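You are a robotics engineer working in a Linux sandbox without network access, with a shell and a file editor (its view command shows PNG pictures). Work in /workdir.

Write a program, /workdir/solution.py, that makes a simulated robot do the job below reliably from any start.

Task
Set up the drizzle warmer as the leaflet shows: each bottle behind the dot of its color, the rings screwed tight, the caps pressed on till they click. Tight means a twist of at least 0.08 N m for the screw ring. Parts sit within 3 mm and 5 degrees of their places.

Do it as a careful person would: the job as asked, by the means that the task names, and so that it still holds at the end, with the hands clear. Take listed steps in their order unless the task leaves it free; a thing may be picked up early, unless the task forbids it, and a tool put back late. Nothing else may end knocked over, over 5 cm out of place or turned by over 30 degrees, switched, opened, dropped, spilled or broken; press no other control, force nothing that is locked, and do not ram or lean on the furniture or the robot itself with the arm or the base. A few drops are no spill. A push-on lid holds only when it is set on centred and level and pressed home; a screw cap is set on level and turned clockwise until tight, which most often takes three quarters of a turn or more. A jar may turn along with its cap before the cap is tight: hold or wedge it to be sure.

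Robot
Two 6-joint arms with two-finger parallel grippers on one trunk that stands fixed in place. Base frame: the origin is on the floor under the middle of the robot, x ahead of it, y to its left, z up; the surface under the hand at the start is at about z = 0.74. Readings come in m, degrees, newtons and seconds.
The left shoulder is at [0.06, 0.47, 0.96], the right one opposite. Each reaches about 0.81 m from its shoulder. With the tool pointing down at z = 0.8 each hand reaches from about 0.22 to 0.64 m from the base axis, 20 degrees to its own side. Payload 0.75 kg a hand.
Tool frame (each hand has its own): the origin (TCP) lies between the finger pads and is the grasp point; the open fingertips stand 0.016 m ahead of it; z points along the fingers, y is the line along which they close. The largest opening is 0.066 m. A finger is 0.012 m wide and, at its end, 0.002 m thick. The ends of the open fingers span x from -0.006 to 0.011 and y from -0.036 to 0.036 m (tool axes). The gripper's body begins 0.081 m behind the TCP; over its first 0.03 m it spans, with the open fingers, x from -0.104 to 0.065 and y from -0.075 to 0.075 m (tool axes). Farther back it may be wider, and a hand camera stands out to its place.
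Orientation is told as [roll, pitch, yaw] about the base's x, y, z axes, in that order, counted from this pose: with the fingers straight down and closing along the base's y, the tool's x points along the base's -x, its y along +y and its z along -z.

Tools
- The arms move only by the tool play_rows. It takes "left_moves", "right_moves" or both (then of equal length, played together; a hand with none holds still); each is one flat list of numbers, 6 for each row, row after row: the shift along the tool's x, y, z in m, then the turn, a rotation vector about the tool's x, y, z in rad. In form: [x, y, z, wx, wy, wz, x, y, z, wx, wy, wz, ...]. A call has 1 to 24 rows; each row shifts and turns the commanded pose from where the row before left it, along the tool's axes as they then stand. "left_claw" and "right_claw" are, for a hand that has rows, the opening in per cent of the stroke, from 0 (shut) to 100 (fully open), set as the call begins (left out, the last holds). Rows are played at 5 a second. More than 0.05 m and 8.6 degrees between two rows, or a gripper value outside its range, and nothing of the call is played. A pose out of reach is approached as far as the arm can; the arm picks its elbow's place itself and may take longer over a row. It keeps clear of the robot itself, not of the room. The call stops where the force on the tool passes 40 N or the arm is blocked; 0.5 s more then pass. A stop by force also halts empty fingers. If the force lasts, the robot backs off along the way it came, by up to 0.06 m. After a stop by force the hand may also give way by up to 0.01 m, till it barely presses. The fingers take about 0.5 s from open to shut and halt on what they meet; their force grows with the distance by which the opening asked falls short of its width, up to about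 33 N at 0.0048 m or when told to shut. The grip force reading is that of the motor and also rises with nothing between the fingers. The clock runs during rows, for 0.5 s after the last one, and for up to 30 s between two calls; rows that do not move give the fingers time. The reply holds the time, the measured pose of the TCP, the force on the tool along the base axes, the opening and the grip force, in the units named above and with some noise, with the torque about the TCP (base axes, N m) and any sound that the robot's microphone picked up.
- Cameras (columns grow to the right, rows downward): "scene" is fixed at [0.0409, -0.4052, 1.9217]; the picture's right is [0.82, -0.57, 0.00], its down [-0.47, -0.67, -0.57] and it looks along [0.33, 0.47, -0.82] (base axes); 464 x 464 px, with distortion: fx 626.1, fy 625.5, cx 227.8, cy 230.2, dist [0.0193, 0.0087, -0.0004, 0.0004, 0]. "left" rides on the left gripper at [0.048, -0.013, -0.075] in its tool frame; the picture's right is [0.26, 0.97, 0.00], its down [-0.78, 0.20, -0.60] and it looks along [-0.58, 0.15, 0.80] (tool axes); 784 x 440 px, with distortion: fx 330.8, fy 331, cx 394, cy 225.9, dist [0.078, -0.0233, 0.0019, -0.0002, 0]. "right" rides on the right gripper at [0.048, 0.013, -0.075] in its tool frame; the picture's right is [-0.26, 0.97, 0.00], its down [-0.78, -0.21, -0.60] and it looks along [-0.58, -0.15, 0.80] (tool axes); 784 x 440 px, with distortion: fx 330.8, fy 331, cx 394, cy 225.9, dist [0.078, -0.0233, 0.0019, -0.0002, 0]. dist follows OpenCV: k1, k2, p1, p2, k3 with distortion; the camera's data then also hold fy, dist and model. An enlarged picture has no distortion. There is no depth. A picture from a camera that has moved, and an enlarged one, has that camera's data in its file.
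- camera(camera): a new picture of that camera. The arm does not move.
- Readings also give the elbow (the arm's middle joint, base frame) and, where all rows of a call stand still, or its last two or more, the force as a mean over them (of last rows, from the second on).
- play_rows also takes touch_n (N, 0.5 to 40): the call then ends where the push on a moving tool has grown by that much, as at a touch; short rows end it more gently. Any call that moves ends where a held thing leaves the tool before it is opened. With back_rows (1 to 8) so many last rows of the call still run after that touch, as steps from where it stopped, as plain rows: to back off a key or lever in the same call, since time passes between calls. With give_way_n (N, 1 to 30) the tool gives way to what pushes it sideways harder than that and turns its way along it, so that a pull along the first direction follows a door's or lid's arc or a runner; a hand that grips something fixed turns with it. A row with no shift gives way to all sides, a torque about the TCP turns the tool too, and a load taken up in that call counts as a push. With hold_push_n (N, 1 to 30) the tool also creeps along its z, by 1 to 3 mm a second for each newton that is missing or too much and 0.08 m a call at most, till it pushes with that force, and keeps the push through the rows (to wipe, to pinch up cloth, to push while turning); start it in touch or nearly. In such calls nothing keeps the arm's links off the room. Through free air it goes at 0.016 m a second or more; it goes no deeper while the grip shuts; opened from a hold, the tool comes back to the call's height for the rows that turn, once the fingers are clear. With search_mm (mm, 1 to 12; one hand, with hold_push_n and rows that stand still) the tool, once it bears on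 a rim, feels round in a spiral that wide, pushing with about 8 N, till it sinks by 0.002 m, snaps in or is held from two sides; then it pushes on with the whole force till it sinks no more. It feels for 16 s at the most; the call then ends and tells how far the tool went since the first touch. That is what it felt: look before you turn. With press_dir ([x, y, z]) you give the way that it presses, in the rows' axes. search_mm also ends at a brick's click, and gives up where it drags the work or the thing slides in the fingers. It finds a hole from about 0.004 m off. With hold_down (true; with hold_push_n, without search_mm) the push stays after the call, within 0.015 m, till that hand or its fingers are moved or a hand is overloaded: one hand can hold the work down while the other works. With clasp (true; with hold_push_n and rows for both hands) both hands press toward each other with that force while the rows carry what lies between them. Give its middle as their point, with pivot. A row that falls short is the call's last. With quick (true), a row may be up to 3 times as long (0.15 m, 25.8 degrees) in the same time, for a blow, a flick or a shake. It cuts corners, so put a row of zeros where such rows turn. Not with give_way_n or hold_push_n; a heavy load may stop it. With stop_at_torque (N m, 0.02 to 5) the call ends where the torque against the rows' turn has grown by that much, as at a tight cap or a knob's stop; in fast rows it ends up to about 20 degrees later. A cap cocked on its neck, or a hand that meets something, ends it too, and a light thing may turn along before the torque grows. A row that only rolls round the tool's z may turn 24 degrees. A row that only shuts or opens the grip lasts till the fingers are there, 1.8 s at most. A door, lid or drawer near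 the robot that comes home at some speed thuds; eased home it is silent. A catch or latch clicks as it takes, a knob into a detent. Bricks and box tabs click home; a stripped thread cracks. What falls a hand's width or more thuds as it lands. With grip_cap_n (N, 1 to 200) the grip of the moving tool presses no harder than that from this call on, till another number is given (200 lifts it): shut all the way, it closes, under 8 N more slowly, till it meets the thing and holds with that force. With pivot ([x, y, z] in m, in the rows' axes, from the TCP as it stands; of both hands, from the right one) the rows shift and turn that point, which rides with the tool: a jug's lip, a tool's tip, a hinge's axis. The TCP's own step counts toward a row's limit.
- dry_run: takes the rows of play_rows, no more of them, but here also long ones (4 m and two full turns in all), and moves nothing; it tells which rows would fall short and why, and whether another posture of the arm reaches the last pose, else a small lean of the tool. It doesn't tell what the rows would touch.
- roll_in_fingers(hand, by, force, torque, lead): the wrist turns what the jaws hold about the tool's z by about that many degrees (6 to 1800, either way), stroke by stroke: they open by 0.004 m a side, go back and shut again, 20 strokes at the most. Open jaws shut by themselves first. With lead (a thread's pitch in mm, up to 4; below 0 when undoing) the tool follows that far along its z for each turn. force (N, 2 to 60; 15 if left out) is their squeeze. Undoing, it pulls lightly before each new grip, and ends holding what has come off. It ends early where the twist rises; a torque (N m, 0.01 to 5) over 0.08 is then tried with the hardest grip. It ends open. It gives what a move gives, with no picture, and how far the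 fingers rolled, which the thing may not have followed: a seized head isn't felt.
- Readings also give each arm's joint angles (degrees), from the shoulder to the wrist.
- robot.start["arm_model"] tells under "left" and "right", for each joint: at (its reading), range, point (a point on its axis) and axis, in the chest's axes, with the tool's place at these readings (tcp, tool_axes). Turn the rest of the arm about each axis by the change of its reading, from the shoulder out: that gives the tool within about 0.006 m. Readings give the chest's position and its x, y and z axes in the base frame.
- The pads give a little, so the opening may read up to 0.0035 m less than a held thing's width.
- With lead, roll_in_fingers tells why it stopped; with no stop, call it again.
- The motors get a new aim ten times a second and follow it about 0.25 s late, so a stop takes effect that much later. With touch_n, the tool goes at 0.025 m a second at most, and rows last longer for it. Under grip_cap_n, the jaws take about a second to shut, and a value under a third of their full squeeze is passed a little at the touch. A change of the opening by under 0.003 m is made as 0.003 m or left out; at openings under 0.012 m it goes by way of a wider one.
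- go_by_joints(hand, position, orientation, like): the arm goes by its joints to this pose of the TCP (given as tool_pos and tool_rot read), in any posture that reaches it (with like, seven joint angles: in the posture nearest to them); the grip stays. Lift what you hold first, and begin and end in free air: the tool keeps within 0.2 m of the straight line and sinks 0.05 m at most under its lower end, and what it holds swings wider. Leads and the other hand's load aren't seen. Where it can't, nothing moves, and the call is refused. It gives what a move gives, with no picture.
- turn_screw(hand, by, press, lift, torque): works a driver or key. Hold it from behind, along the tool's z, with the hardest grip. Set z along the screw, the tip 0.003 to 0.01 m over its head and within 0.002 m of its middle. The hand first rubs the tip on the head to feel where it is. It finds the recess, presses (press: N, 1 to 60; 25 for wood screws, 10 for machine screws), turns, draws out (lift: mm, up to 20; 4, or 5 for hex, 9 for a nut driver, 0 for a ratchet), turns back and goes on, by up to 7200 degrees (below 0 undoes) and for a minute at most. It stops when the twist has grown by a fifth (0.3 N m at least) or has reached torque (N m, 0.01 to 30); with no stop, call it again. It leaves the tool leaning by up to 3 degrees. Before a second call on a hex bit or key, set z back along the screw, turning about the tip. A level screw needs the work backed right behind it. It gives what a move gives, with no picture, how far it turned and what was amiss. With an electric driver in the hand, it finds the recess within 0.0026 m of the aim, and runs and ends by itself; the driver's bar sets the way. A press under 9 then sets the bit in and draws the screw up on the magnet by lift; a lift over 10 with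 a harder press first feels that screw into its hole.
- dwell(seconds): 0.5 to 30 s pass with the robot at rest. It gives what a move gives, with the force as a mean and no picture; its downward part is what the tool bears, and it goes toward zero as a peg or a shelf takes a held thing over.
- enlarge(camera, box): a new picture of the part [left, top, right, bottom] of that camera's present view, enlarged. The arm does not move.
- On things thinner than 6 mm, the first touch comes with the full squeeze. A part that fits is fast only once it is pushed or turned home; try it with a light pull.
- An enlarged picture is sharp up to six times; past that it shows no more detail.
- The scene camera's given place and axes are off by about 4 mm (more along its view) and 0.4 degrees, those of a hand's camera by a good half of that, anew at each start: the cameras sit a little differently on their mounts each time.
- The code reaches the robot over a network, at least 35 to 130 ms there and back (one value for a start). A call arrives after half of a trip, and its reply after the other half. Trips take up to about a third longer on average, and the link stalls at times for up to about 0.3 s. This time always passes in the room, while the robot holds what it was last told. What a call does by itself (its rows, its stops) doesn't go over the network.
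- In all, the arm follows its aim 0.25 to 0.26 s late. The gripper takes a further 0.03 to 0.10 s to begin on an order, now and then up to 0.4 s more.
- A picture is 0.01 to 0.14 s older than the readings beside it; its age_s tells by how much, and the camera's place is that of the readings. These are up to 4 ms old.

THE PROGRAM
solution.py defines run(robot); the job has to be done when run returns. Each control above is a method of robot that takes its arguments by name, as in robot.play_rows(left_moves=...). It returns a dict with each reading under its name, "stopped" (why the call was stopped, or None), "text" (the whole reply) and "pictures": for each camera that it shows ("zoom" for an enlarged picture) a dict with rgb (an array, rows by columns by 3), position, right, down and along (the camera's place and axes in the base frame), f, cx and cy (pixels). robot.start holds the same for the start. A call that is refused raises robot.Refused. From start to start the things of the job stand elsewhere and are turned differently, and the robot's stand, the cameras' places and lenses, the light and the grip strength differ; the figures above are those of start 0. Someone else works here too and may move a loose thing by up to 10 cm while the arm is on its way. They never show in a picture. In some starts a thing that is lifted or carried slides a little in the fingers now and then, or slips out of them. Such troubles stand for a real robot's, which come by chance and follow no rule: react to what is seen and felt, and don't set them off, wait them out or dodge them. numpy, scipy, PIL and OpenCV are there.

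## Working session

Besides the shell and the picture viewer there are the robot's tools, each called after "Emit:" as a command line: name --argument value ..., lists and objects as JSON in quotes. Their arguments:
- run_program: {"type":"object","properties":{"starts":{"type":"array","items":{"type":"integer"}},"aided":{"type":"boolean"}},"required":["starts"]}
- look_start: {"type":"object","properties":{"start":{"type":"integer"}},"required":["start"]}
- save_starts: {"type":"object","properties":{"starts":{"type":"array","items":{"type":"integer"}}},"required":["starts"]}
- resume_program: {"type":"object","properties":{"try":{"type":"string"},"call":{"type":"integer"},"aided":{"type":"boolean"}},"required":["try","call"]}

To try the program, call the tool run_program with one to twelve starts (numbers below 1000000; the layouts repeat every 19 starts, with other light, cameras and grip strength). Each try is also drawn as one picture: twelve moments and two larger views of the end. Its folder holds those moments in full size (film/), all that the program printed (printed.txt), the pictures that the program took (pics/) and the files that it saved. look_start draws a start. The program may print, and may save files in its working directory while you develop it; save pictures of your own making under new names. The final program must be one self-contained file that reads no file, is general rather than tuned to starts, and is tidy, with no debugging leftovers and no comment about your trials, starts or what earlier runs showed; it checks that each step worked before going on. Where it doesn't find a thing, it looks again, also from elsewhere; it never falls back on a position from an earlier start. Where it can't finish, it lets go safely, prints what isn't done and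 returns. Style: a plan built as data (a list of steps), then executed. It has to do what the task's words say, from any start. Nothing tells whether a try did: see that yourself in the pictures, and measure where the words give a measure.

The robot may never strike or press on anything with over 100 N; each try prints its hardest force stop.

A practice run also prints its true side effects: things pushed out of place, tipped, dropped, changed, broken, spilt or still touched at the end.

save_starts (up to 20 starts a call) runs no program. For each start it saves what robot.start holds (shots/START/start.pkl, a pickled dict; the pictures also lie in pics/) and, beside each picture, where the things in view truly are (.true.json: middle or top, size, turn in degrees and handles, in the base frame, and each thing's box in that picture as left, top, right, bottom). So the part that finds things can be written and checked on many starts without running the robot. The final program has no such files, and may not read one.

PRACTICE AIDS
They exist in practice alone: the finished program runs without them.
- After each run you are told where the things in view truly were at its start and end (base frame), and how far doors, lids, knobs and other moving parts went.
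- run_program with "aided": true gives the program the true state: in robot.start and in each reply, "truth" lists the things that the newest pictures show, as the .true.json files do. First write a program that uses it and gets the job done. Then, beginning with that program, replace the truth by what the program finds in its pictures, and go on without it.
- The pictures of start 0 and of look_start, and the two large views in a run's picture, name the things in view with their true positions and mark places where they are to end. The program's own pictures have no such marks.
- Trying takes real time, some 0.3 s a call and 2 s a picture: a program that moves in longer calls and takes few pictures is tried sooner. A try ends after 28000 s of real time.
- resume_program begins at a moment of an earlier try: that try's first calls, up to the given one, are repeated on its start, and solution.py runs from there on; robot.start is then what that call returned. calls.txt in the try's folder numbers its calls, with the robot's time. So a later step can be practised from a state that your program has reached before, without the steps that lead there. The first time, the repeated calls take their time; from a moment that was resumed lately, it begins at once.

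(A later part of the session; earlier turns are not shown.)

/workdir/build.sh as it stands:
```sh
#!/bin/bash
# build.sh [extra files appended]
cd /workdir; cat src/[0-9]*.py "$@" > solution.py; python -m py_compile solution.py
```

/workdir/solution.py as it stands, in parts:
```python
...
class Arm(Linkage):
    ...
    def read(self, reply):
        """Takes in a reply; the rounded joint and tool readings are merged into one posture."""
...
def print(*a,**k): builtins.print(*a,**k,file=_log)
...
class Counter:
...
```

```bash
cd /workdir && ./build.sh && cat src/40_calib.py src/45_map.py src/50_terrain.py src/55_route.py
```

```text
# ---------------------------------------------------------------------------------------------
# Self-calibration: joint offsets, sag and camera mounts from features seen in many views
# ---------------------------------------------------------------------------------------------

VIEW_SCATTER = np.array([0.25 * MM] * 3 + [0.07 * DEG] * 3)
HEIGHT_SCATTER = 0.25 * MM


def features(view):
    """Places (normalised), descriptors and weights of the view's SIFT features."""
    if "features" not in view.cache:
        grey = cv2.cvtColor(view.rgb, cv2.COLOR_RGB2GRAY)
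        finder = cv2.SIFT_create(nfeatures=900, contrastThreshold=0.015, enable_precise_upscale=True)
        points, looks = finder.detectAndCompute(grey, (~view.fingers).astype(np.uint8))
        if len(points) < 2:
            return np.zeros((0, 2)), np.zeros((0, 128)), np.zeros(0)
        view.cache["features"] = (view.normalised([p.pt for p in points]),
                                  np.sqrt(looks / looks.sum(1, keepdims=True)),
                                  view.focal[0] / np.maximum(1, np.array([p.size for p in points]) / 4))
    return view.cache["features"]


def matches(first, second, gate):
    """Index pairs of features that look alike and whose rays meet within the angle `gate`."""
    (spots, looks, _), (other_spots, other_looks, _) = features(first), features(second)
    if not len(spots) or not len(other_spots):
        return []
    base = unit(second.eye - first.eye)
    rays, other_rays = (unit(np.c_[s, np.ones(len(s))] @ v.pose[:3, :3].T).astype(np.float32)
                        for s, v in ((spots, first), (other_spots, second)))
    meeting = abs(unit(np.cross(base, rays)).astype(np.float32) @ other_rays.T) < gate
    meeting &= (rays @ base + gate)[:, None] > other_rays @ base
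    gaps = np.sqrt(np.maximum(2 - 2 * (looks @ other_looks.T) * meeting, 0))
    best, two = gaps.argmin(1), np.partition(gaps, 1, axis=1)
    a = np.nonzero((two[:, 0] < np.minimum(0.8 * two[:, 1], 0.5)) & (gaps.argmin(0)[best] == np.arange(len(best))))[0]
    if gate > DEG and len(a) >= 10:
        _, kept = cv2.findEssentialMat(spots[a], other_spots[best[a]], np.eye(3), cv2.RANSAC, 0.99, 0.003, 200)
        a = a[kept[:, 0] > 0] if kept is not None else []
    return [(i, best[i]) for i in a] if len(a) >= (10 if gate > DEG else 4) else []


def triangulate(origins, directions):
    """The point nearest to several rays, and how firmly they fix it."""
    across = np.eye(3) - directions[:, :, None] * directions[:, None, :]
    total = across.sum(0)
    point = np.linalg.solve(total + 1e-9 * np.eye(3), np.einsum("nij,nj->i", across, origins))
    return point, np.linalg.eigvalsh(total)[0]


def feature_tracks(views, gate):
    """Scene points, and their sightings as rows (view, point, x, y, weight)."""
    found = [features(view) for view in views]
    starts = np.cumsum([0] + [len(f[0]) for f in found])
    links = np.array([(starts[i] + a, starts[j] + b)
                      for i, j in itertools.combinations(range(len(views)), 2)
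                      for a, b in matches(views[i], views[j], gate)], int).reshape(-1, 2)
    graph = sparse.coo_matrix((np.ones(len(links)), links.T), shape=(starts[-1],) * 2)
    labels = sparse.csgraph.connected_components(graph, directed=False)[1]
    owner = np.repeat(np.arange(len(views)), np.diff(starts))
    spots, weights = np.vstack([f[0] for f in found]), np.concatenate([f[2] for f in found])
    poses = np.array([view.pose for view in views])
    points, sightings = [], []
    for label in np.nonzero(np.bincount(labels) >= 3)[0]:
        members = np.nonzero(labels == label)[0]
        seen = poses[owner[members]]
        rays = unit(np.einsum("nij,nj->ni", seen[:, :3, :3], np.c_[spots[members], np.ones(len(members))]))
        point, firmness = triangulate(seen[:, :3, 3], rays)
        ahead = ((point - seen[:, :3, 3]) * rays).sum(1).min()
        if len(set(owner[members])) == len(members) and firmness > 0.02 and ahead > 0.08:
            sightings += [(owner[m], len(points), *spots[m], weights[m]) for m in members]
            points.append(point)
    return np.array(points).reshape(-1, 3), np.array(sightings).reshape(-1, 5)


def numeric_jacobian(function, values, step=1e-6):
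    here = function(values)
    return np.array([(function(values + step * e) - here) / step for e in np.eye(len(values))]).T


def adjust_bundle(arms, views, points, sightings, heights=(), slack=1.0):
    """Fits the arms' errors and the scene points together; returns each sighting's miss in pixels.

    The last points have known `heights`; `slack` is how many pixels off the sightings may be at first.
    """
    size, count = len(ERROR_SPREAD), len(views)
    first_view = size * len(arms)
    which, point = sightings[:, 0].astype(int), sightings[:, 1].astype(int)
    rows = np.arange(2 * len(which)).reshape(-1, 2, 1)
    scatter, known = np.zeros((count, 6)), slice(len(points) - len(heights), None)
    stiffness = np.r_[np.tile(ERROR_SPREAD, len(arms)), np.tile(VIEW_SCATTER, count)] ** -2.0

    def block(values, index, width):
        columns = index[:, None, None] * values.shape[2] + np.arange(values.shape[2])
        r, c = np.broadcast_arrays(rows, columns)
        return sparse.csr_matrix((values.ravel(), (r.ravel(), c.ravel())), shape=(rows.size, width))

    for scale in np.geomspace(slack, 0.4, int(4 * np.log(slack / 0.4))).tolist() + [0.4] * 5:
        spread = np.zeros((6 * count, first_view + 6 * count))
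        spread[:, first_view:] = np.eye(6 * count)
        for i, view in enumerate(views):
            arm, at = view.arm, size * arms.index(view.arm)
            model = arm.camera_pose(view.joints, arm.errors)
            view.pose, view.tool = nudged(model, scatter[i]), arm.tool_pose(view.joints, arm.errors)
            spread[6 * i:6 * i + 6, at:at + size] = numeric_jacobian(
                lambda errors: difference(arm.camera_pose(view.joints, errors), model), arm.errors)
        poses = np.array([view.pose for view in views])[which]
        offset = points[point] - poses[:, :3, 3]
        local = np.einsum("nij,ni->nj", poses[:, :3, :3], offset)
        depth = np.maximum(local[:, 2:], 0.03)
        miss = (local[:, :2] / depth - sightings[:, 2:4]) * sightings[:, 4:]
        weight = 1 / np.sqrt(1 + (miss ** 2).sum(1) / scale ** 2) / scale
        slope = np.concatenate([np.eye(2) / depth[:, None], (-local[:, :2] / depth ** 2)[..., None]], 2)
        slope = slope @ poses[:, :3, :3].transpose(0, 2, 1) * (sightings[:, 4] * weight)[:, None, None]
        by_view = block(np.concatenate([-slope, np.cross(slope, offset[:, None])], 2), which, 6 * count)
        by_point = block(slope, point, 3 * len(points))
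        residual = (miss * weight[:, None]).ravel()
        normal = np.tile(100 * np.eye(3), (len(points), 1, 1))
        np.add.at(normal, point, slope.transpose(0, 2, 1) @ slope)
        pull = (by_point.T @ residual).reshape(-1, 3)
        normal[known, 2, 2] += HEIGHT_SCATTER ** -2
        pull[known, 2] += (points[known, 2] - heights) * HEIGHT_SCATTER ** -2
        solve_points = sparse.block_diag(list(np.linalg.inv(normal)), format="csr")
        coupling = by_view.T @ by_point
        reduced = (by_view.T @ by_view - coupling @ solve_points @ coupling.T).toarray()
        gradient = by_view.T @ residual - coupling @ (solve_points @ pull.ravel())
        state = np.r_[np.concatenate([arm.errors for arm in arms]), scatter.ravel()]
        matrix = spread.T @ reduced @ spread + np.diag(stiffness)
        vector = spread.T @ gradient + stiffness * state
        for i, arm in enumerate(arms):
            own = slice(size * i, size * (i + 1))
            tip_slope = numeric_jacobian(arm.fingertip_misses, arm.errors)
            matrix[own, own] += tip_slope.T @ tip_slope
            vector[own] += tip_slope.T @ arm.fingertip_misses(arm.errors)
        change = -np.linalg.solve(matrix, vector)
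        points -= (solve_points @ (pull.ravel() + coupling.T @ (spread @ change))).reshape(-1, 3)
        scatter += change[first_view:].reshape(-1, 6)
        for i, arm in enumerate(arms):
            arm.errors = arm.errors + change[size * i:size * (i + 1)]
    return np.linalg.norm(miss, axis=1)


def landmark_tracks(things, views):
    """Like feature_tracks, for marks on things whose shape is known."""
    points, sightings = [], []
    for thing in things:
        shape, marks = thing.kind.shape, apply(thing.pose, thing.kind.marks)
        lean = 0.3 * (shape.radius > 0.1)
        freedom = freedoms((2, 2, 8 * lean), (lean, lean, 1 if thing.kind.period else 0))
        rows = []
        for view in best_views(views, thing.middle, 12, steep=0.6):
            fit = Fit(shape, thing.pose, [view], freedom, [t.solid for t in things if t is not thing and
                                                           t.covers(thing.middle, 0.1)], coarse=False)
            if fit.support > 0.5 and fit.share > 0.5:
                places = apply(fit.pose, thing.kind.marks)
                local = apply(inverse(view.pose), places)
                rows += [(views.index(view), len(points) + k, *(local[k, :2] / local[k, 2]), 1.5 * view.focal[0])
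                         for k in np.nonzero(view.shows(places) & ~view.behind_fingers(places))[0]]
        points += list(marks)
        sightings += rows
    return np.array(points).reshape(-1, 3), np.array(sightings).reshape(-1, 5)


# ---------------------------------------------------------------------------------------------
# Maps of the table, pieced together from many views
# ---------------------------------------------------------------------------------------------

TINT_AXES = unit(np.array([[-1, 2, -1], [1, 0, -1.0]]))


class Grid:
    """Square cells over a patch of the table; rows run along y, columns along x."""

    def __init__(self, low, high, cell):
        self.low, self.cell = np.array(low[:2], float), cell
        self.size = np.ceil((np.array(high[:2]) - self.low) / (8 * cell)).astype(int) * 8
        self.shape = tuple(self.size[::-1])
        self.floor = self.points(TABLE)

    def points(self, height, stride=1):
        x, y = (low + (np.arange(0, n, stride) + (stride - 1) / 2) * self.cell for low, n in zip(self.low, self.size))
        return np.stack(np.broadcast_arrays(x, y[:, None], height), -1)

    def cells(self, points):
        """Row and column of points, clipped to the grid."""
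        index = np.clip(np.rint((points[..., :2] - self.low) / self.cell).astype(int), 0, self.size - 1)
        return index[..., 1], index[..., 0]

    def under(self, thing, margin):
        """Mask of the cells that a thing covers."""
        reach = thing.kind.shape.radius + thing.kind.shape.height / 2 + margin
        (top, bottom), (left, right) = self.cells(thing.middle + np.array([[-reach], [reach]]))
        mask, window = np.zeros(self.shape, bool), np.s_[top:bottom + 1, left:right + 1]
        mask[window] = thing.covers(self.floor[window], margin)
        return mask

    def grown(self, mask, margin):
        """A mask grown by a margin, or shrunk by a negative one."""
        if margin < 0:
            return ~self.grown(~mask, -margin)
        return cv2.distanceTransform((~mask).astype(np.uint8), cv2.DIST_L2, 5) * self.cell <= margin

    def warp(self, view, image, height):
        """An image of the view laid on a level plane, and how well the view sees each cell."""
        coarse = self.points(height, 4)
        away = view.eye - coarse
        span = np.linalg.norm(away, axis=-1)
        weight = np.clip(3 * away[..., 2] / span - 1.5, 0, 1) * np.minimum(view.focal[0] / span / 1000, 2) ** 2
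        spots, weight = (cv2.resize(a.astype(np.float32), tuple(self.size))
                         for a in (view.project(coarse), weight * view.shows(coarse, 6)))
        clear = cv2.remap((~view.fingers).astype(np.uint8), spots, None, cv2.INTER_NEAREST)
        return cv2.remap(image, spots, None, cv2.INTER_LINEAR), weight * cv2.erode(clear, np.ones((5, 5)))


def edge_field(views, grid, height):
    """Edges that lie at this height in all views, as complex numbers: clearness and doubled direction."""
    field, total = np.zeros(grid.shape, np.complex64), np.full(grid.shape, 0.3, np.float32)
    add = np.ones((1, 3), np.float32)
    for view in views:
        image, weight = grid.warp(view, view.colours, height)
        dx, dy = (cv2.Sobel(image, cv2.CV_32F, i, 1 - i, scale=0.125 * MM / grid.cell) for i in (1, 0))
        xx, xy, yy = (cv2.transform(product, add) for product in (dx * dx, dx * dy, dy * dy))
        power = xx + yy
        sharp = weight * power / (cv2.dilate(power, np.ones((5, 5))) + 1e-9) / (power + (1.5 * view.faint) ** 2)
        field += (xx - yy) * sharp + 2j * (xy * sharp)
        total += weight
    return field / total


def tints(view):
    """Every pixel's colour without its brightness."""
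    colours = view.colours
    return colours - colours.mean(2, keepdims=True)


def table_tint(views):
    """The commonest tint on the table's plane in these views."""
    grid = Grid((0.3, -0.25), (0.6, 0.6), 4 * MM)
    seen = np.vstack([image[weight > 0.1] for image, weight in (grid.warp(v, tints(v), TABLE) for v in views)])[::7]
    trials = seen[::len(seen) // 60]
    tint = max(trials, key=lambda t: (np.linalg.norm(seen - t, axis=1) < 0.04).sum())
    return np.median(seen[np.linalg.norm(seen - tint, axis=1) < 0.06], axis=0)


def bare_pixels(view):
    """1 where a picture shows smooth, table-coloured surface."""
    if "bare" not in view.cache:
        blur = max(1.0, view.focal[0] / 400)
        smooth = cv2.GaussianBlur(view.colours, (0, 0), blur)
        odd = np.linalg.norm((smooth - view.arm.table_tint) @ TINT_AXES.T / [0.055, 0.09], axis=2)
        rough = abs(smooth - cv2.GaussianBlur(smooth, (0, 0), 2 * blur)).max(2)
        bare = (odd < 1) & (cv2.blur(rough, (5, 5)) < 0.025)
        view.cache["bare"] = bare.astype(np.float32)
    return view.cache["bare"]


def bare_map(views, grid, things=()):
    """How bare each cell of the table looks where the things do not hide it, and how well it is seen."""
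    total, weights = 0, np.float32(1e-6)
    for view in views:
        layers = np.dstack([bare_pixels(view), np.ones(view.rgb.shape[:2], np.float32)])
        for thing in things:
            points = apply(thing.pose, thing.kind.shape.surface[::3])
            if view.shows(points).any():
                corners = cv2.convexHull(np.clip(view.project(points), -2000, 3000).astype(np.int32))
                cv2.fillConvexPoly(layers, corners, (0, 0))
                cv2.polylines(layers, [corners], True, (0, 0), 4 + int(3 * MM * view.scale(thing.middle)))
        image, weight = grid.warp(view, layers, TABLE)
        total, weights = total + image[..., 0] * weight, weights + image[..., 1] * weight
    return total / weights, weights


# ---------------------------------------------------------------------------------------------
# Keeping clear of things
# ---------------------------------------------------------------------------------------------

AREA = Grid((0.16, -0.36), (0.8, 0.8), 1.25 * MM)
REACHES = np.array([0, 1, 2, 3, 5, 8, 12, 18, 26])
FAR = REACHES[-1] * AREA.cell


def lattice(*axes):
    return np.array(list(itertools.product(*axes))) * MM


FINGER_POINTS = np.vstack([
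    lattice(np.linspace(np.interp(z, (-71, -48, 16.4), (-31, -24, -0.9)), np.interp(z, (-50, -37, 16.4), (28, 20, 9.4)), 4),
            (np.interp(z, (-48, 16.4), (6, 0)), np.interp(z, (-48, 16.4), (29, 2))), [z])
    for z in (16.4, 13, 9, 4, -2, -9, -17, -26, -36, -47, -58, -70)])
PALM_POINTS = np.vstack([
    lattice((-31, -11, 9, 28), np.linspace(-80, 80, 9), (-72, -100)),
    *[lattice([x], (-24, -14, -4), [z]) for x, z in ((40, -80), (56, -70), (65, -83), (53, -93))],
    lattice(np.linspace(-120, -45, 5), (-35, -12, 12, 35), (-95, -145)),
    lattice((-35, 0, 35), (-35, 35), np.linspace(-120, -225, 5)),
    lattice((-40, 40), [0], np.linspace(-120, -225, 5))])
PALM_PAD, FOREARM_PAD, SWEEP_GAP = 1 * MM, 40 * MM, 16 * MM
STRAY = 0.11
TRUNK_FRONT, TRUNK_HEIGHT = 0.186, 98


def arm_points(arm, poses, opening, load=np.zeros((0, 3))):
    """Points on load, fingers, palm and forearm for every tool pose, and how thickly each is padded."""
    finger = FINGER_POINTS + Y * opening / 2
    hand = np.vstack([load, finger, finger * [1, -1, 1], PALM_POINTS * [1, arm.mirror, 1]])
    wrists, shares = arm.wrist(poses)[:, None], np.linspace(0, 1, 12)[:, None]
    forearm = wrists + shares * (arm.elbow(arm.joints(poses))[:, None] - wrists)
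    pads = np.repeat([0, PALM_PAD, FOREARM_PAD], [len(load) + 2 * len(finger), len(PALM_POINTS), len(shares)])
    return np.hstack([hand @ poses[:, :3, :3].transpose(0, 2, 1) + poses[:, None, :3, 3], forearm]), pads


class Terrain:
    """A map of how high things stand (in mm), from the robot's trunk to the wall on its left.

    A lost thing may lie anywhere near where it was last, and on top of anything there.
    """

    def __init__(self, clutter, things, wall):
        heights, self.wall = clutter.copy(), wall
        heights[AREA.floor[..., 0] < TRUNK_FRONT] = TRUNK_HEIGHT
        for thing in (thing for thing in things if not thing.lost):
            points = thing.points
            tops = np.ceil((points[:, 2] - TABLE) / MM)
            corners = np.rint((points[:, :2] - AREA.low) / AREA.cell * 8).astype(np.int32)
            own = np.zeros_like(heights)
            for top in np.arange(tops.max(), 0, -3)[::-1]:
                cv2.fillConvexPoly(own, cv2.convexHull(corners[tops > top - 3]), int(top), shift=3)
            heights = np.maximum(heights, own)
        strays = np.zeros_like(heights)
        for thing in (thing for thing in things if thing.lost):
            shape, near = thing.kind.shape, thing.covers(AREA.floor, STRAY)
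            strays[near] = np.maximum(strays[near], int(max(shape.height, min(2 * shape.radius, 0.07)) / MM))
        heights, layers = heights + strays, []
        for step in range(1, REACHES[-1] + 1):
            heights = cv2.dilate(heights, cv2.getStructuringElement(cv2.MORPH_CROSS if step % 3 else cv2.MORPH_RECT, (3, 3)))
            if step in REACHES:
                layers.append(heights)
        self.layers = np.stack(layers, -1)

    def gaps(self, points, wall_slack=0.0):
        """Distance from points to the nearest thing; beyond FAR only the height above things counts."""
        rows, columns = AREA.cells(points)
        gaps, tallest = self.wall + wall_slack - points[..., 1], self.layers[rows, columns, -1]
        near = (tallest > 0) & (points[..., 2] < TABLE + tallest * MM + 2 * FAR)
        tops = self.layers[rows[near], columns[near]]
        above = np.maximum(points[near][:, 2:] - TABLE - tops * MM, 0)
        gaps[near] = np.minimum(gaps[near], np.where(tops > 0, np.hypot(REACHES[:-1] * AREA.cell, above), 1).min(1))
        return gaps

    def room(self, arm, poses, opening):
        """For every tool pose, the arm's least clearance; that of the palm counts only half."""
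        points, pads = arm_points(arm, poses, opening)
        points[..., 2] -= np.maximum(pads - PALM_PAD, 0)
        floor = points[..., 2] - TABLE
        floor = np.where(pads > 0, floor, np.where(floor > 0.8 * MM, 1, 0))
        return ((np.minimum(self.gaps(points), floor) - np.minimum(pads, PALM_PAD)) * np.where(pads > 0, 0.55, 1)).min(1)

    def passable(self, arm, poses):
        """Whether the arm, as it is loaded, can sweep through these poses."""
        points, pads = arm_points(arm, poses, arm.opening, *([arm.load.points] if arm.load else []))
        points[..., 2] -= np.maximum(pads - PALM_PAD, 0)
        gaps = np.minimum(self.gaps(points, SWEEP_GAP), points[..., 2] - TABLE)
        return (gaps - np.minimum(pads, PALM_PAD)).min() > SWEEP_GAP


# ---------------------------------------------------------------------------------------------
# Choosing grasps, and where to set a part down in between when no single grasp will do
# ---------------------------------------------------------------------------------------------

STEEPEST = 53 * DEG
HOP_COST = 4.0


def way_out(kind, pose):
    """The direction in which the open fingers slide off a part."""
    return pose[:3, 2] if kind.shape.long else Z


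def strain(arm, poses):
    """How awkward every tool pose is for the arm; infinite if it is out of reach."""
    q = arm.joints(poses) - arm.errors[:6]
    margins = np.minimum(q - JOINT_LOW, JOINT_HIGH - q)
    cost = (np.maximum(1 - margins / (25 * DEG), 0) ** 2).sum(1) * 2 + 0.15 * (q[:, [3, 5]] ** 2).sum(1)
    return np.where(margins.min(1) > 0, cost, np.inf)


def pose_costs(arm, poses, opening, terrain, rise):
    """What it costs to come from the offset `rise` onto every tool pose; near a failed one, more."""
    tilt = np.arccos(np.clip(-poses[:, 2, 2], -1, 1))
    before = poses + frame(rise) - np.eye(4)
    cost = np.maximum(strain(arm, poses), strain(arm, before)) + (tilt / (35 * DEG)) ** 2
    for failed in arm.shunned:
        cost += 8 * np.exp(-((poses - failed) ** 2 * [3, 3, 3, 1000]).sum((1, 2)))
    fine = np.isfinite(cost)
    if fine.any():
        room = np.min([terrain.room(arm, some[fine], opening) for some in [poses] + [before] * (norm(rise[:2]) > 5 * MM)], 0)
        cost[fine] += np.where(room > 0, (np.maximum(9 * MM - room, 0) / (3.5 * MM)) ** 2, np.inf)
    return cost


class Choices:
    """For a part at one pose: the best hold of every family for every arm, and what it costs.

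    The line along which the fingers close on a short part may slope by up to `slope`.
    """

    def __init__(self, arms, kind, pose, terrain, rise, slope=5 * DEG):
        self.pose = pose
        tools = pose @ kind.tools
        slopes = abs(tools[:, 2, 1]) * (not kind.shape.long)
        level = (-tools[:, 2, 2] > np.cos(STEEPEST)) & (slopes < np.sin(slope))
        costs = np.full((len(arms), len(tools)), np.inf)
        for cost, arm in zip(costs, arms):
            for opening in set(kind.openings[level]):
                some = level & (kind.openings == opening)
                cost[some] = pose_costs(arm, tools[some], opening, terrain, way_out(kind, pose) * rise)
        by_family = (costs + np.where(slopes > np.sin(5 * DEG), 3 + 15 * slopes, 0))[:, kind.families]
        self.cost = by_family.min(2)
        self.hold = kind.families[np.arange(len(kind.families)), by_family.argmin(2)]


class Move:
    """One pick and put: `hold` takes the part; held as `final` is, it is to come to `target`.

    `station` is the pose in which it then comes to rest, or None if the target is its seat.
    """

    def __init__(self, thing, arm, hold, final, target, cost, station=None):
        self.thing, self.arm, self.hold, self.final = thing, arm, hold, final
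        self.target, self.cost, self.station = target, cost, station


def route(arms, thing, start, finish, stations=(), may_arrive=True):
    """The first move on the cheapest way from `start` to `finish` (Choices), by way of any stations.

    At a station a part may be let go leaning by one pitch step; it then rocks onto its foot.
    A part that does not lie flat on the table is always set down there first.
    """
    kind = thing.kind
    holding, makeshift, pitch = np.array([(hold.cost, hold.grip.makeshift, hold.pitch - kind.pitch)
                                          for hold in (kind.holds[k] for k in kind.families[:, 0])]).T
    arrive = finish.cost + np.where(makeshift, np.inf, (pitch / (22 * DEG)) ** 2 + (np.minimum(abs(pitch), 53 * DEG) / (38 * DEG)) ** 6)
    ways = np.full((*arrive.shape, 1), np.inf)
    if stations:
        picks = np.array([station.cost for station in stations])
        puts = picks[..., kind.neighbours[kind.shut]] + [0, 1.5, 1.5]
        for _ in range(3):
            ahead = (picks + holding + np.minimum(arrive, ways.min(2))).min((1, 2))
            ways = (puts + ahead[:, None, None, None] + HOP_COST).transpose(1, 2, 0, 3).reshape(*arrive.shape, -1)
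    totals = start.cost + holding + np.array([arrive + (0 if may_arrive and thing.at_rest else np.inf), ways.min(2)])
    stops, a, family = np.unravel_index(totals.argmin(), totals.shape)
    hold = kind.holds[start.hold[a, family]]
    if not stops:
        return Move(thing, arms[a], hold, kind.holds[finish.hold[a, family]], finish.pose, totals.min())
    index, step = divmod(ways[a, family].argmin(), 3)
    station, family = stations[index], kind.shut[family]
    put = kind.holds[station.hold[a, kind.neighbours[family, step]]]
    final = next(h for h in (kind.holds[k] for k in kind.families[family]) if h.facing == put.facing)
    return Move(thing, arms[a], hold, final, station.pose @ put.tool @ inverse(final.tool), totals.min(), station.pose)
```

```bash
cd /workdir && python - <<'E'
import ast,re,collections
s=open('solution.py').read();t=ast.parse(s)
names=collections.Counter(re.findall(r'[A-Za-z_]\w*',s))
defs=set()
for n in ast.walk(t):
    if isinstance(n,(ast.FunctionDef,ast.ClassDef)): defs.add(n.name)
    if isinstance(n,ast.Name) and isinstance(n.ctx,ast.Store): defs.add(n.id)
    if isinstance(n,ast.Attribute) and isinstance(n.ctx,ast.Store): defs.add(n.attr)
    if isinstance(n,ast.alias): defs.add(n.asname or n.name)
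print('used once:',[d for d in defs if names[d]<2])
print('longest line',max(len(l) for l in s.split('\n')),'lines',s.count('\n'))
E
grep -n "open(\|pickle\|truth\|print(\|import \|TODO\|debug" solution.py; grep -n "#" solution.py | grep -v "# ---" | cut -c1-150; ls runs/077_start132 | grep -v "^f[0-9]\|^state"
```

```text
used once: ['__call__']
longest line 136 lines 2853
7:import collections
8:import contextlib
9:import copy
10:import functools
11:import itertools
12:import re
14:import cv2
15:import numpy as np
16:from scipy import ndimage, sparse
17:from scipy.spatial import ConvexHull
18:from scipy.spatial.transform import Rotation
2595:        print(f"Bottle {slot + 1} may not stand quite square in its hole.")
2825:        print(f"{step.title}: {mishap}")
2831:            print(f"freeing the hands: {mishap}")
2853:    print("Not done: " + "; ".join(step.title for step in undone) if undone else "The warmer is set up.")
31:# Frames
115:# Arm kinematics
191:# Pictures
286:# Shapes, and fitting their outlines to pictures
289:# How the colour changes across an edge, going outward; ANY takes every change.
543:# The kit and the gripper. Every part's origin is the middle of its foot. The warmer's origin lies
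544:# under the middle of its well, its x axis runs along the well and its dots are on the -y side.
550:# Heights of the parts' feet: on the warmer, above the table; on a bottle, above the bottle's foot.
678:# One finger in the tool frame (mm), with y counted outward from its tip.
707:# One arm: calibrated pose, motion with friction compensation, gripper and camera
712:# Six joint offsets, four sags per unit of torque, then shift and turn of the camera and of the arm's foot.
715:# A joint rests short of its aim by: a bias, a share of its load, and friction without and with load.
766:    # -- state
829:    # -- motion
982:    # -- camera
1016:# Self-calibration: joint offsets, sag and camera mounts from features seen in many views
1178:# Maps of the table, pieced together from many views
1289:# Finding things
1547:# Keeping clear of things
1639:# Choosing grasps, and where to set a part down in between when no single grasp will do
1735:# The work place: what is where, and moving about in it
1738:# Tool poses (x, y, z; yaw, tilt, lean in degrees) that show the whole table and exercise all joints.
1786:    # -- moving about
1842:    # -- taking stock
1922:    # -- looking closer
2079:# Taking parts up and setting them down
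2083:SLIDE = 15 * MM  # of a part that the fingers catch again where it is thinner
2084:DROOP = 1.5 * DEG / 0.1  # of a part pinched by a wall, for the distance from the fingers to its middle
2250:# The steps of the job
2259:# Where to aim, in mm along and across the hand, when an insertion has missed.
2263:# How far a boxy part is pushed into its first corner (mm, along and across), try by try.
2402:    # -- looking
2474:    # -- liner, cover and bottles
2560:    # -- nozzles, rings and caps
2758:    # -- thermometer
2799:# The plan, in the leaflet's order
calls.txt
film
film.png
log.txt
pics
printed.txt
solution.py
```

```bash
cd /workdir && md5sum solution.py && cp solution.py tmp/solution_final_candidate.py
```

```text
787767eef90ed849d7aa7fc3d9a8e5aa  solution.py
```

Emit:
run_program --starts '[579,580,581,582,586]'

```text
start 579: the program ran to its end; ended at 1823 s after 1522 calls; force stops 0; side effects: none; picture: runs/078_start579/film.png
truly, at the start (base frame, m): drizzle warmer middle [0.483, 0.18, 0.765], turned -90.0 degrees; warmer liner middle [0.367, 0.212, 0.763], turned -86.0 degrees; warmer cover middle [0.268, 0.123, 0.746], turned -82.0 degrees; pink candy bottle middle [0.377, 0.392, 0.795], turned -57.0 degrees; piping nozzle middle [0.41, -0.013, 0.756], turned -67.0 degrees; white candy bottle middle [0.272, 0.381, 0.795], turned -73.0 degrees; piping nozzle middle [0.563, -0.152, 0.756], turned -102.0 degrees; chocolate bottle middle [0.464, 0.508, 0.795], turned -90.0 degrees; piping nozzle middle [0.235, -0.112, 0.756], turned -177.0 degrees; blue candy bottle middle [0.333, 0.499, 0.795], turned -56.0 degrees; piping nozzle middle [0.234, -0.186, 0.756], turned 100.0 degrees; candy thermometer middle [0.579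, 0.326, 0.749], turned 132.0 degrees; screw ring middle [0.287, -0.039, 0.747], turned -18.0 degrees; tip cap middle [0.334, -0.034, 0.749], turned -117.0 degrees; screw ring middle [0.346, -0.083, 0.747], turned -95.0 degrees; tip cap middle [0.378, -0.206, 0.749], turned -86.0 degrees
truly, at the end (base frame, m): drizzle warmer middle [0.483, 0.181, 0.765], turned -90.0 degrees; warmer liner middle [0.496, 0.18, 0.779], turned -91.0 degrees; warmer cover middle [0.496, 0.179, 0.8], turned -91.0 degrees; pink candy bottle middle [0.498, 0.263, 0.815], turned -90.0 degrees; piping nozzle middle [0.498, 0.264, 0.878], turned -62.0 degrees; white candy bottle middle [0.497, 0.207, 0.815], turned -90.0 degrees; piping nozzle middle [0.495, 0.095, 0.878], turned -14.0 degrees; chocolate bottle middle [0.496, 0.151, 0.815], turned -91.0 degrees; piping nozzle middle [0.496, 0.151, 0.878], turned 100.0 degrees; blue candy bottle middle [0.495, 0.095, 0.815], turned -91.0 degrees; piping nozzle middle [0.497, 0.207, 0.878], turned 23.0 degrees; candy thermometer middle [0.495, 0.045, 0.796], turned 127.0 degrees; screw ring middle [0.497, 0.207, 0.86], turned -44.0 degrees; tip cap middle [0.498, 0.264, 0.896], turned -80.0 degrees; screw ring middle [0.496, 0.151, 0.86], turned -106.0 degrees; tip cap middle [0.496, 0.151, 0.896], turned -19.0 degrees
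The warmer is set up.

start 580: the program ran to its end; ended at 1878 s after 1488 calls; force stops 0; side effects: none; picture: runs/078_start580/film.png
truly, at the start (base frame, m): drizzle warmer middle [0.506, 0.204, 0.765], turned -97.0 degrees; warmer liner middle [0.385, 0.156, 0.763], turned -91.0 degrees; warmer cover middle [0.272, 0.163, 0.746], turned -96.0 degrees; pink candy bottle middle [0.394, 0.387, 0.795], turned -83.0 degrees; piping nozzle middle [0.543, 0.015, 0.756], turned -164.0 degrees; white candy bottle middle [0.385, 0.326, 0.795], turned -104.0 degrees; piping nozzle middle [0.464, -0.212, 0.756], turned -166.0 degrees; chocolate bottle middle [0.476, 0.496, 0.795], turned -85.0 degrees; piping nozzle middle [0.331, -0.027, 0.756], turned 95.0 degrees; blue candy bottle middle [0.322, 0.479, 0.795], turned 30.0 degrees; piping nozzle middle [0.395, -0.033, 0.756], turned 66.0 degrees; candy thermometer middle [0.295, 0.345, 0.749], turned 170.0 degrees; screw ring middle [0.261, -0.107, 0.747], turned -89.0 degrees; tip cap middle [0.397, -0.222, 0.749], turned -99.0 degrees; screw ring middle [0.337, -0.095, 0.747], turned -96.0 degrees; tip cap middle [0.414, -0.106, 0.749], turned -102.0 degrees
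truly, at the end (base frame, m): drizzle warmer middle [0.506, 0.205, 0.765], turned -97.0 degrees; warmer liner middle [0.52, 0.203, 0.779], turned -97.0 degrees; warmer cover middle [0.52, 0.202, 0.8], turned -97.0 degrees; pink candy bottle middle [0.531, 0.286, 0.815], turned -97.0 degrees; piping nozzle middle [0.51, 0.119, 0.878], turned -127.0 degrees; white candy bottle middle [0.524, 0.23, 0.815], turned -97.0 degrees; piping nozzle middle [0.517, 0.174, 0.878], turned 177.0 degrees; chocolate bottle middle [0.517, 0.174, 0.815], turned -97.0 degrees; piping nozzle middle [0.531, 0.285, 0.878], turned 140.0 degrees; blue candy bottle middle [0.51, 0.119, 0.815], turned -6.0 degrees; piping nozzle middle [0.524, 0.23, 0.878], turned 90.0 degrees; candy thermometer middle [0.502, 0.069, 0.796], turned 90.0 degrees; screw ring middle [0.517, 0.174, 0.86], turned -102.0 degrees; tip cap middle [0.531, 0.285, 0.896], turned -68.0 degrees; screw ring middle [0.531, 0.286, 0.86], turned -86.0 degrees; tip cap middle [0.517, 0.174, 0.896], turned -34.0 degrees
The warmer is set up.

start 581: the program ran to its end; ended at 2027 s after 1610 calls; force stops 0; side effects: none; picture: runs/078_start581/film.png
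truly, at the start (base frame, m): drizzle warmer middle [0.563, 0.254, 0.765], turned -83.0 degrees; warmer liner middle [0.432, 0.181, 0.763], turned -87.0 degrees; warmer cover middle [0.33, 0.239, 0.746], turned -90.0 degrees; pink candy bottle middle [0.399, 0.369, 0.795], turned -109.0 degrees; piping nozzle middle [0.3, 0.071, 0.756], turned -21.0 degrees; white candy bottle middle [0.313, 0.413, 0.795], turned -116.0 degrees; piping nozzle middle [0.553, 0.054, 0.756], turned 115.0 degrees; chocolate bottle middle [0.411, 0.529, 0.795], turned -117.0 degrees; piping nozzle middle [0.432, -0.147, 0.756], turned -127.0 degrees; blue candy bottle middle [0.457, 0.624, 0.795], turned -37.0 degrees; piping nozzle middle [0.616, -0.014, 0.756], turned 125.0 degrees; candy thermometer middle [0.333, 0.618, 0.749], turned -59.0 degrees; screw ring middle [0.426, 0.029, 0.747], turned -83.0 degrees; tip cap middle [0.464, -0.032, 0.749], turned -93.0 degrees; screw ring middle [0.293, 0.016, 0.747], turned -61.0 degrees; tip cap middle [0.339, 0.028, 0.749], turned -89.0 degrees
truly, at the end (base frame, m): drizzle warmer middle [0.562, 0.255, 0.765], turned -83.0 degrees; warmer liner middle [0.576, 0.256, 0.779], turned -83.0 degrees; warmer cover middle [0.576, 0.256, 0.8], turned -83.0 degrees; pink candy bottle middle [0.566, 0.339, 0.815], turned -83.0 degrees; piping nozzle middle [0.566, 0.339, 0.878], turned 0.0 degrees; white candy bottle middle [0.573, 0.283, 0.815], turned -83.0 degrees; piping nozzle middle [0.587, 0.173, 0.878], turned 157.0 degrees; chocolate bottle middle [0.58, 0.228, 0.815], turned -173.0 degrees; piping nozzle middle [0.579, 0.228, 0.878], turned -86.0 degrees; blue candy bottle middle [0.587, 0.173, 0.815], turned -173.0 degrees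; piping nozzle middle [0.573, 0.283, 0.878], turned 110.0 degrees; candy thermometer middle [0.594, 0.123, 0.796], turned 127.0 degrees; screw ring middle [0.58, 0.228, 0.86], turned -102.0 degrees; tip cap middle [0.573, 0.283, 0.896], turned -62.0 degrees; screw ring middle [0.573, 0.283, 0.86], turned -80.0 degrees; tip cap middle [0.566, 0.339, 0.896], turned -43.0 degrees
nozzle onto bottle 2: the nozzle is not where it was
The warmer is set up.

start 582: the program ran to its end; ended at 2073 s after 1596 calls; force stops 0; side effects: none; picture: runs/078_start582/film.png
truly, at the start (base frame, m): drizzle warmer middle [0.506, 0.176, 0.765], turned -85.0 degrees; warmer liner middle [0.384, 0.228, 0.763], turned -88.0 degrees; warmer cover middle [0.274, 0.233, 0.746], turned -101.0 degrees; pink candy bottle middle [0.405, 0.393, 0.795], turned -97.0 degrees; piping nozzle middle [0.273, -0.017, 0.756], turned 143.0 degrees; white candy bottle middle [0.331, 0.41, 0.795], turned -64.0 degrees; piping nozzle middle [0.331, -0.187, 0.756], turned 177.0 degrees; chocolate bottle middle [0.45, 0.503, 0.795], turned -112.0 degrees; piping nozzle middle [0.386, -0.177, 0.756], turned -88.0 degrees; blue candy bottle middle [0.389, 0.484, 0.795], turned 82.0 degrees; piping nozzle middle [0.512, -0.032, 0.756], turned 88.0 degrees; candy thermometer middle [0.564, 0.515, 0.749], turned 83.0 degrees; screw ring middle [0.269, -0.106, 0.747], turned -97.0 degrees; tip cap middle [0.315, -0.125, 0.749], turned -59.0 degrees; screw ring middle [0.395, 0.017, 0.747], turned -61.0 degrees; tip cap middle [0.357, -0.092, 0.747], turned 63.0 degrees
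truly, at the end (base frame, m): drizzle warmer middle [0.505, 0.177, 0.765], turned -85.0 degrees; warmer liner middle [0.52, 0.178, 0.779], turned -85.0 degrees; warmer cover middle [0.52, 0.178, 0.8], turned -85.0 degrees; pink candy bottle middle [0.512, 0.261, 0.815], turned -84.0 degrees; piping nozzle middle [0.512, 0.26, 0.878], turned 153.0 degrees; white candy bottle middle [0.518, 0.205, 0.815], turned -86.0 degrees; piping nozzle middle [0.518, 0.205, 0.878], turned -114.0 degrees; chocolate bottle middle [0.523, 0.15, 0.815], turned -175.0 degrees; piping nozzle middle [0.523, 0.15, 0.878], turned -22.0 degrees; blue candy bottle middle [0.526, 0.095, 0.815], turned 7.0 degrees; piping nozzle middle [0.526, 0.095, 0.878], turned 92.0 degrees; candy thermometer middle [0.532, 0.045, 0.796], turned 126.0 degrees; screw ring middle [0.523, 0.15, 0.86], turned -42.0 degrees; tip cap middle [0.512, 0.26, 0.896], turned -15.0 degrees; screw ring middle [0.512, 0.261, 0.86], turned -59.0 degrees; tip cap middle [0.526, 0.095, 0.896], turned -178.0 degrees
The warmer is set up.

start 586: the program ran to its end; ended at 1776 s after 1479 calls; force stops 0; side effects: none; picture: runs/078_start586/film.png
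truly, at the start (base frame, m): drizzle warmer middle [0.483, 0.28, 0.765], turned -90.0 degrees; warmer liner middle [0.369, 0.257, 0.763], turned -93.0 degrees; warmer cover middle [0.277, 0.242, 0.746], turned 95.0 degrees; pink candy bottle middle [0.357, 0.491, 0.795], turned -105.0 degrees; piping nozzle middle [0.57, 0.069, 0.756], turned 22.0 degrees; white candy bottle middle [0.256, 0.434, 0.795], turned -66.0 degrees; piping nozzle middle [0.58, 0.262, 0.756], turned -151.0 degrees; chocolate bottle middle [0.424, 0.604, 0.795], turned -87.0 degrees; piping nozzle middle [0.286, -0.089, 0.756], turned 142.0 degrees; blue candy bottle middle [0.35, 0.603, 0.795], turned -113.0 degrees; piping nozzle middle [0.617, -0.027, 0.756], turned -96.0 degrees; candy thermometer middle [0.354, 0.436, 0.749], turned 92.0 degrees; screw ring middle [0.278, 0.02, 0.747], turned -97.0 degrees; tip cap middle [0.396, -0.113, 0.749], turned -110.0 degrees; screw ring middle [0.426, 0.063, 0.747], turned -81.0 degrees; tip cap middle [0.448, -0.089, 0.747], turned -123.0 degrees
truly, at the end (base frame, m): drizzle warmer middle [0.483, 0.28, 0.765], turned -90.0 degrees; warmer liner middle [0.497, 0.28, 0.779], turned -90.0 degrees; warmer cover middle [0.497, 0.28, 0.8], turned 89.0 degrees; pink candy bottle middle [0.498, 0.364, 0.815], turned -90.0 degrees; piping nozzle middle [0.496, 0.251, 0.878], turned 33.0 degrees; white candy bottle middle [0.498, 0.307, 0.815], turned -91.0 degrees; piping nozzle middle [0.498, 0.364, 0.878], turned 3.0 degrees; chocolate bottle middle [0.497, 0.252, 0.815], turned -90.0 degrees; piping nozzle middle [0.497, 0.307, 0.878], turned -147.0 degrees; blue candy bottle middle [0.496, 0.196, 0.815], turned 178.0 degrees; piping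 nozzle middle [0.496, 0.195, 0.878], turned -21.0 degrees; candy thermometer middle [0.497, 0.144, 0.796], turned 104.0 degrees; screw ring middle [0.498, 0.364, 0.86], turned -100.0 degrees; tip cap middle [0.498, 0.364, 0.896], turned -74.0 degrees; screw ring middle [0.498, 0.307, 0.86], turned -61.0 degrees; tip cap middle [0.496, 0.195, 0.896], turned -45.0 degrees
The warmer is set up.
```

```bash
cd /workdir && md5sum solution.py tmp/solution_final_candidate.py && wc -l solution.py && ls runs | tail -8
```

```text
787767eef90ed849d7aa7fc3d9a8e5aa  solution.py
787767eef90ed849d7aa7fc3d9a8e5aa  tmp/solution_final_candidate.py
2853 solution.py
077_start399
077_start401
077_start414
078_start579
078_start580
078_start581
078_start582
078_start586
```

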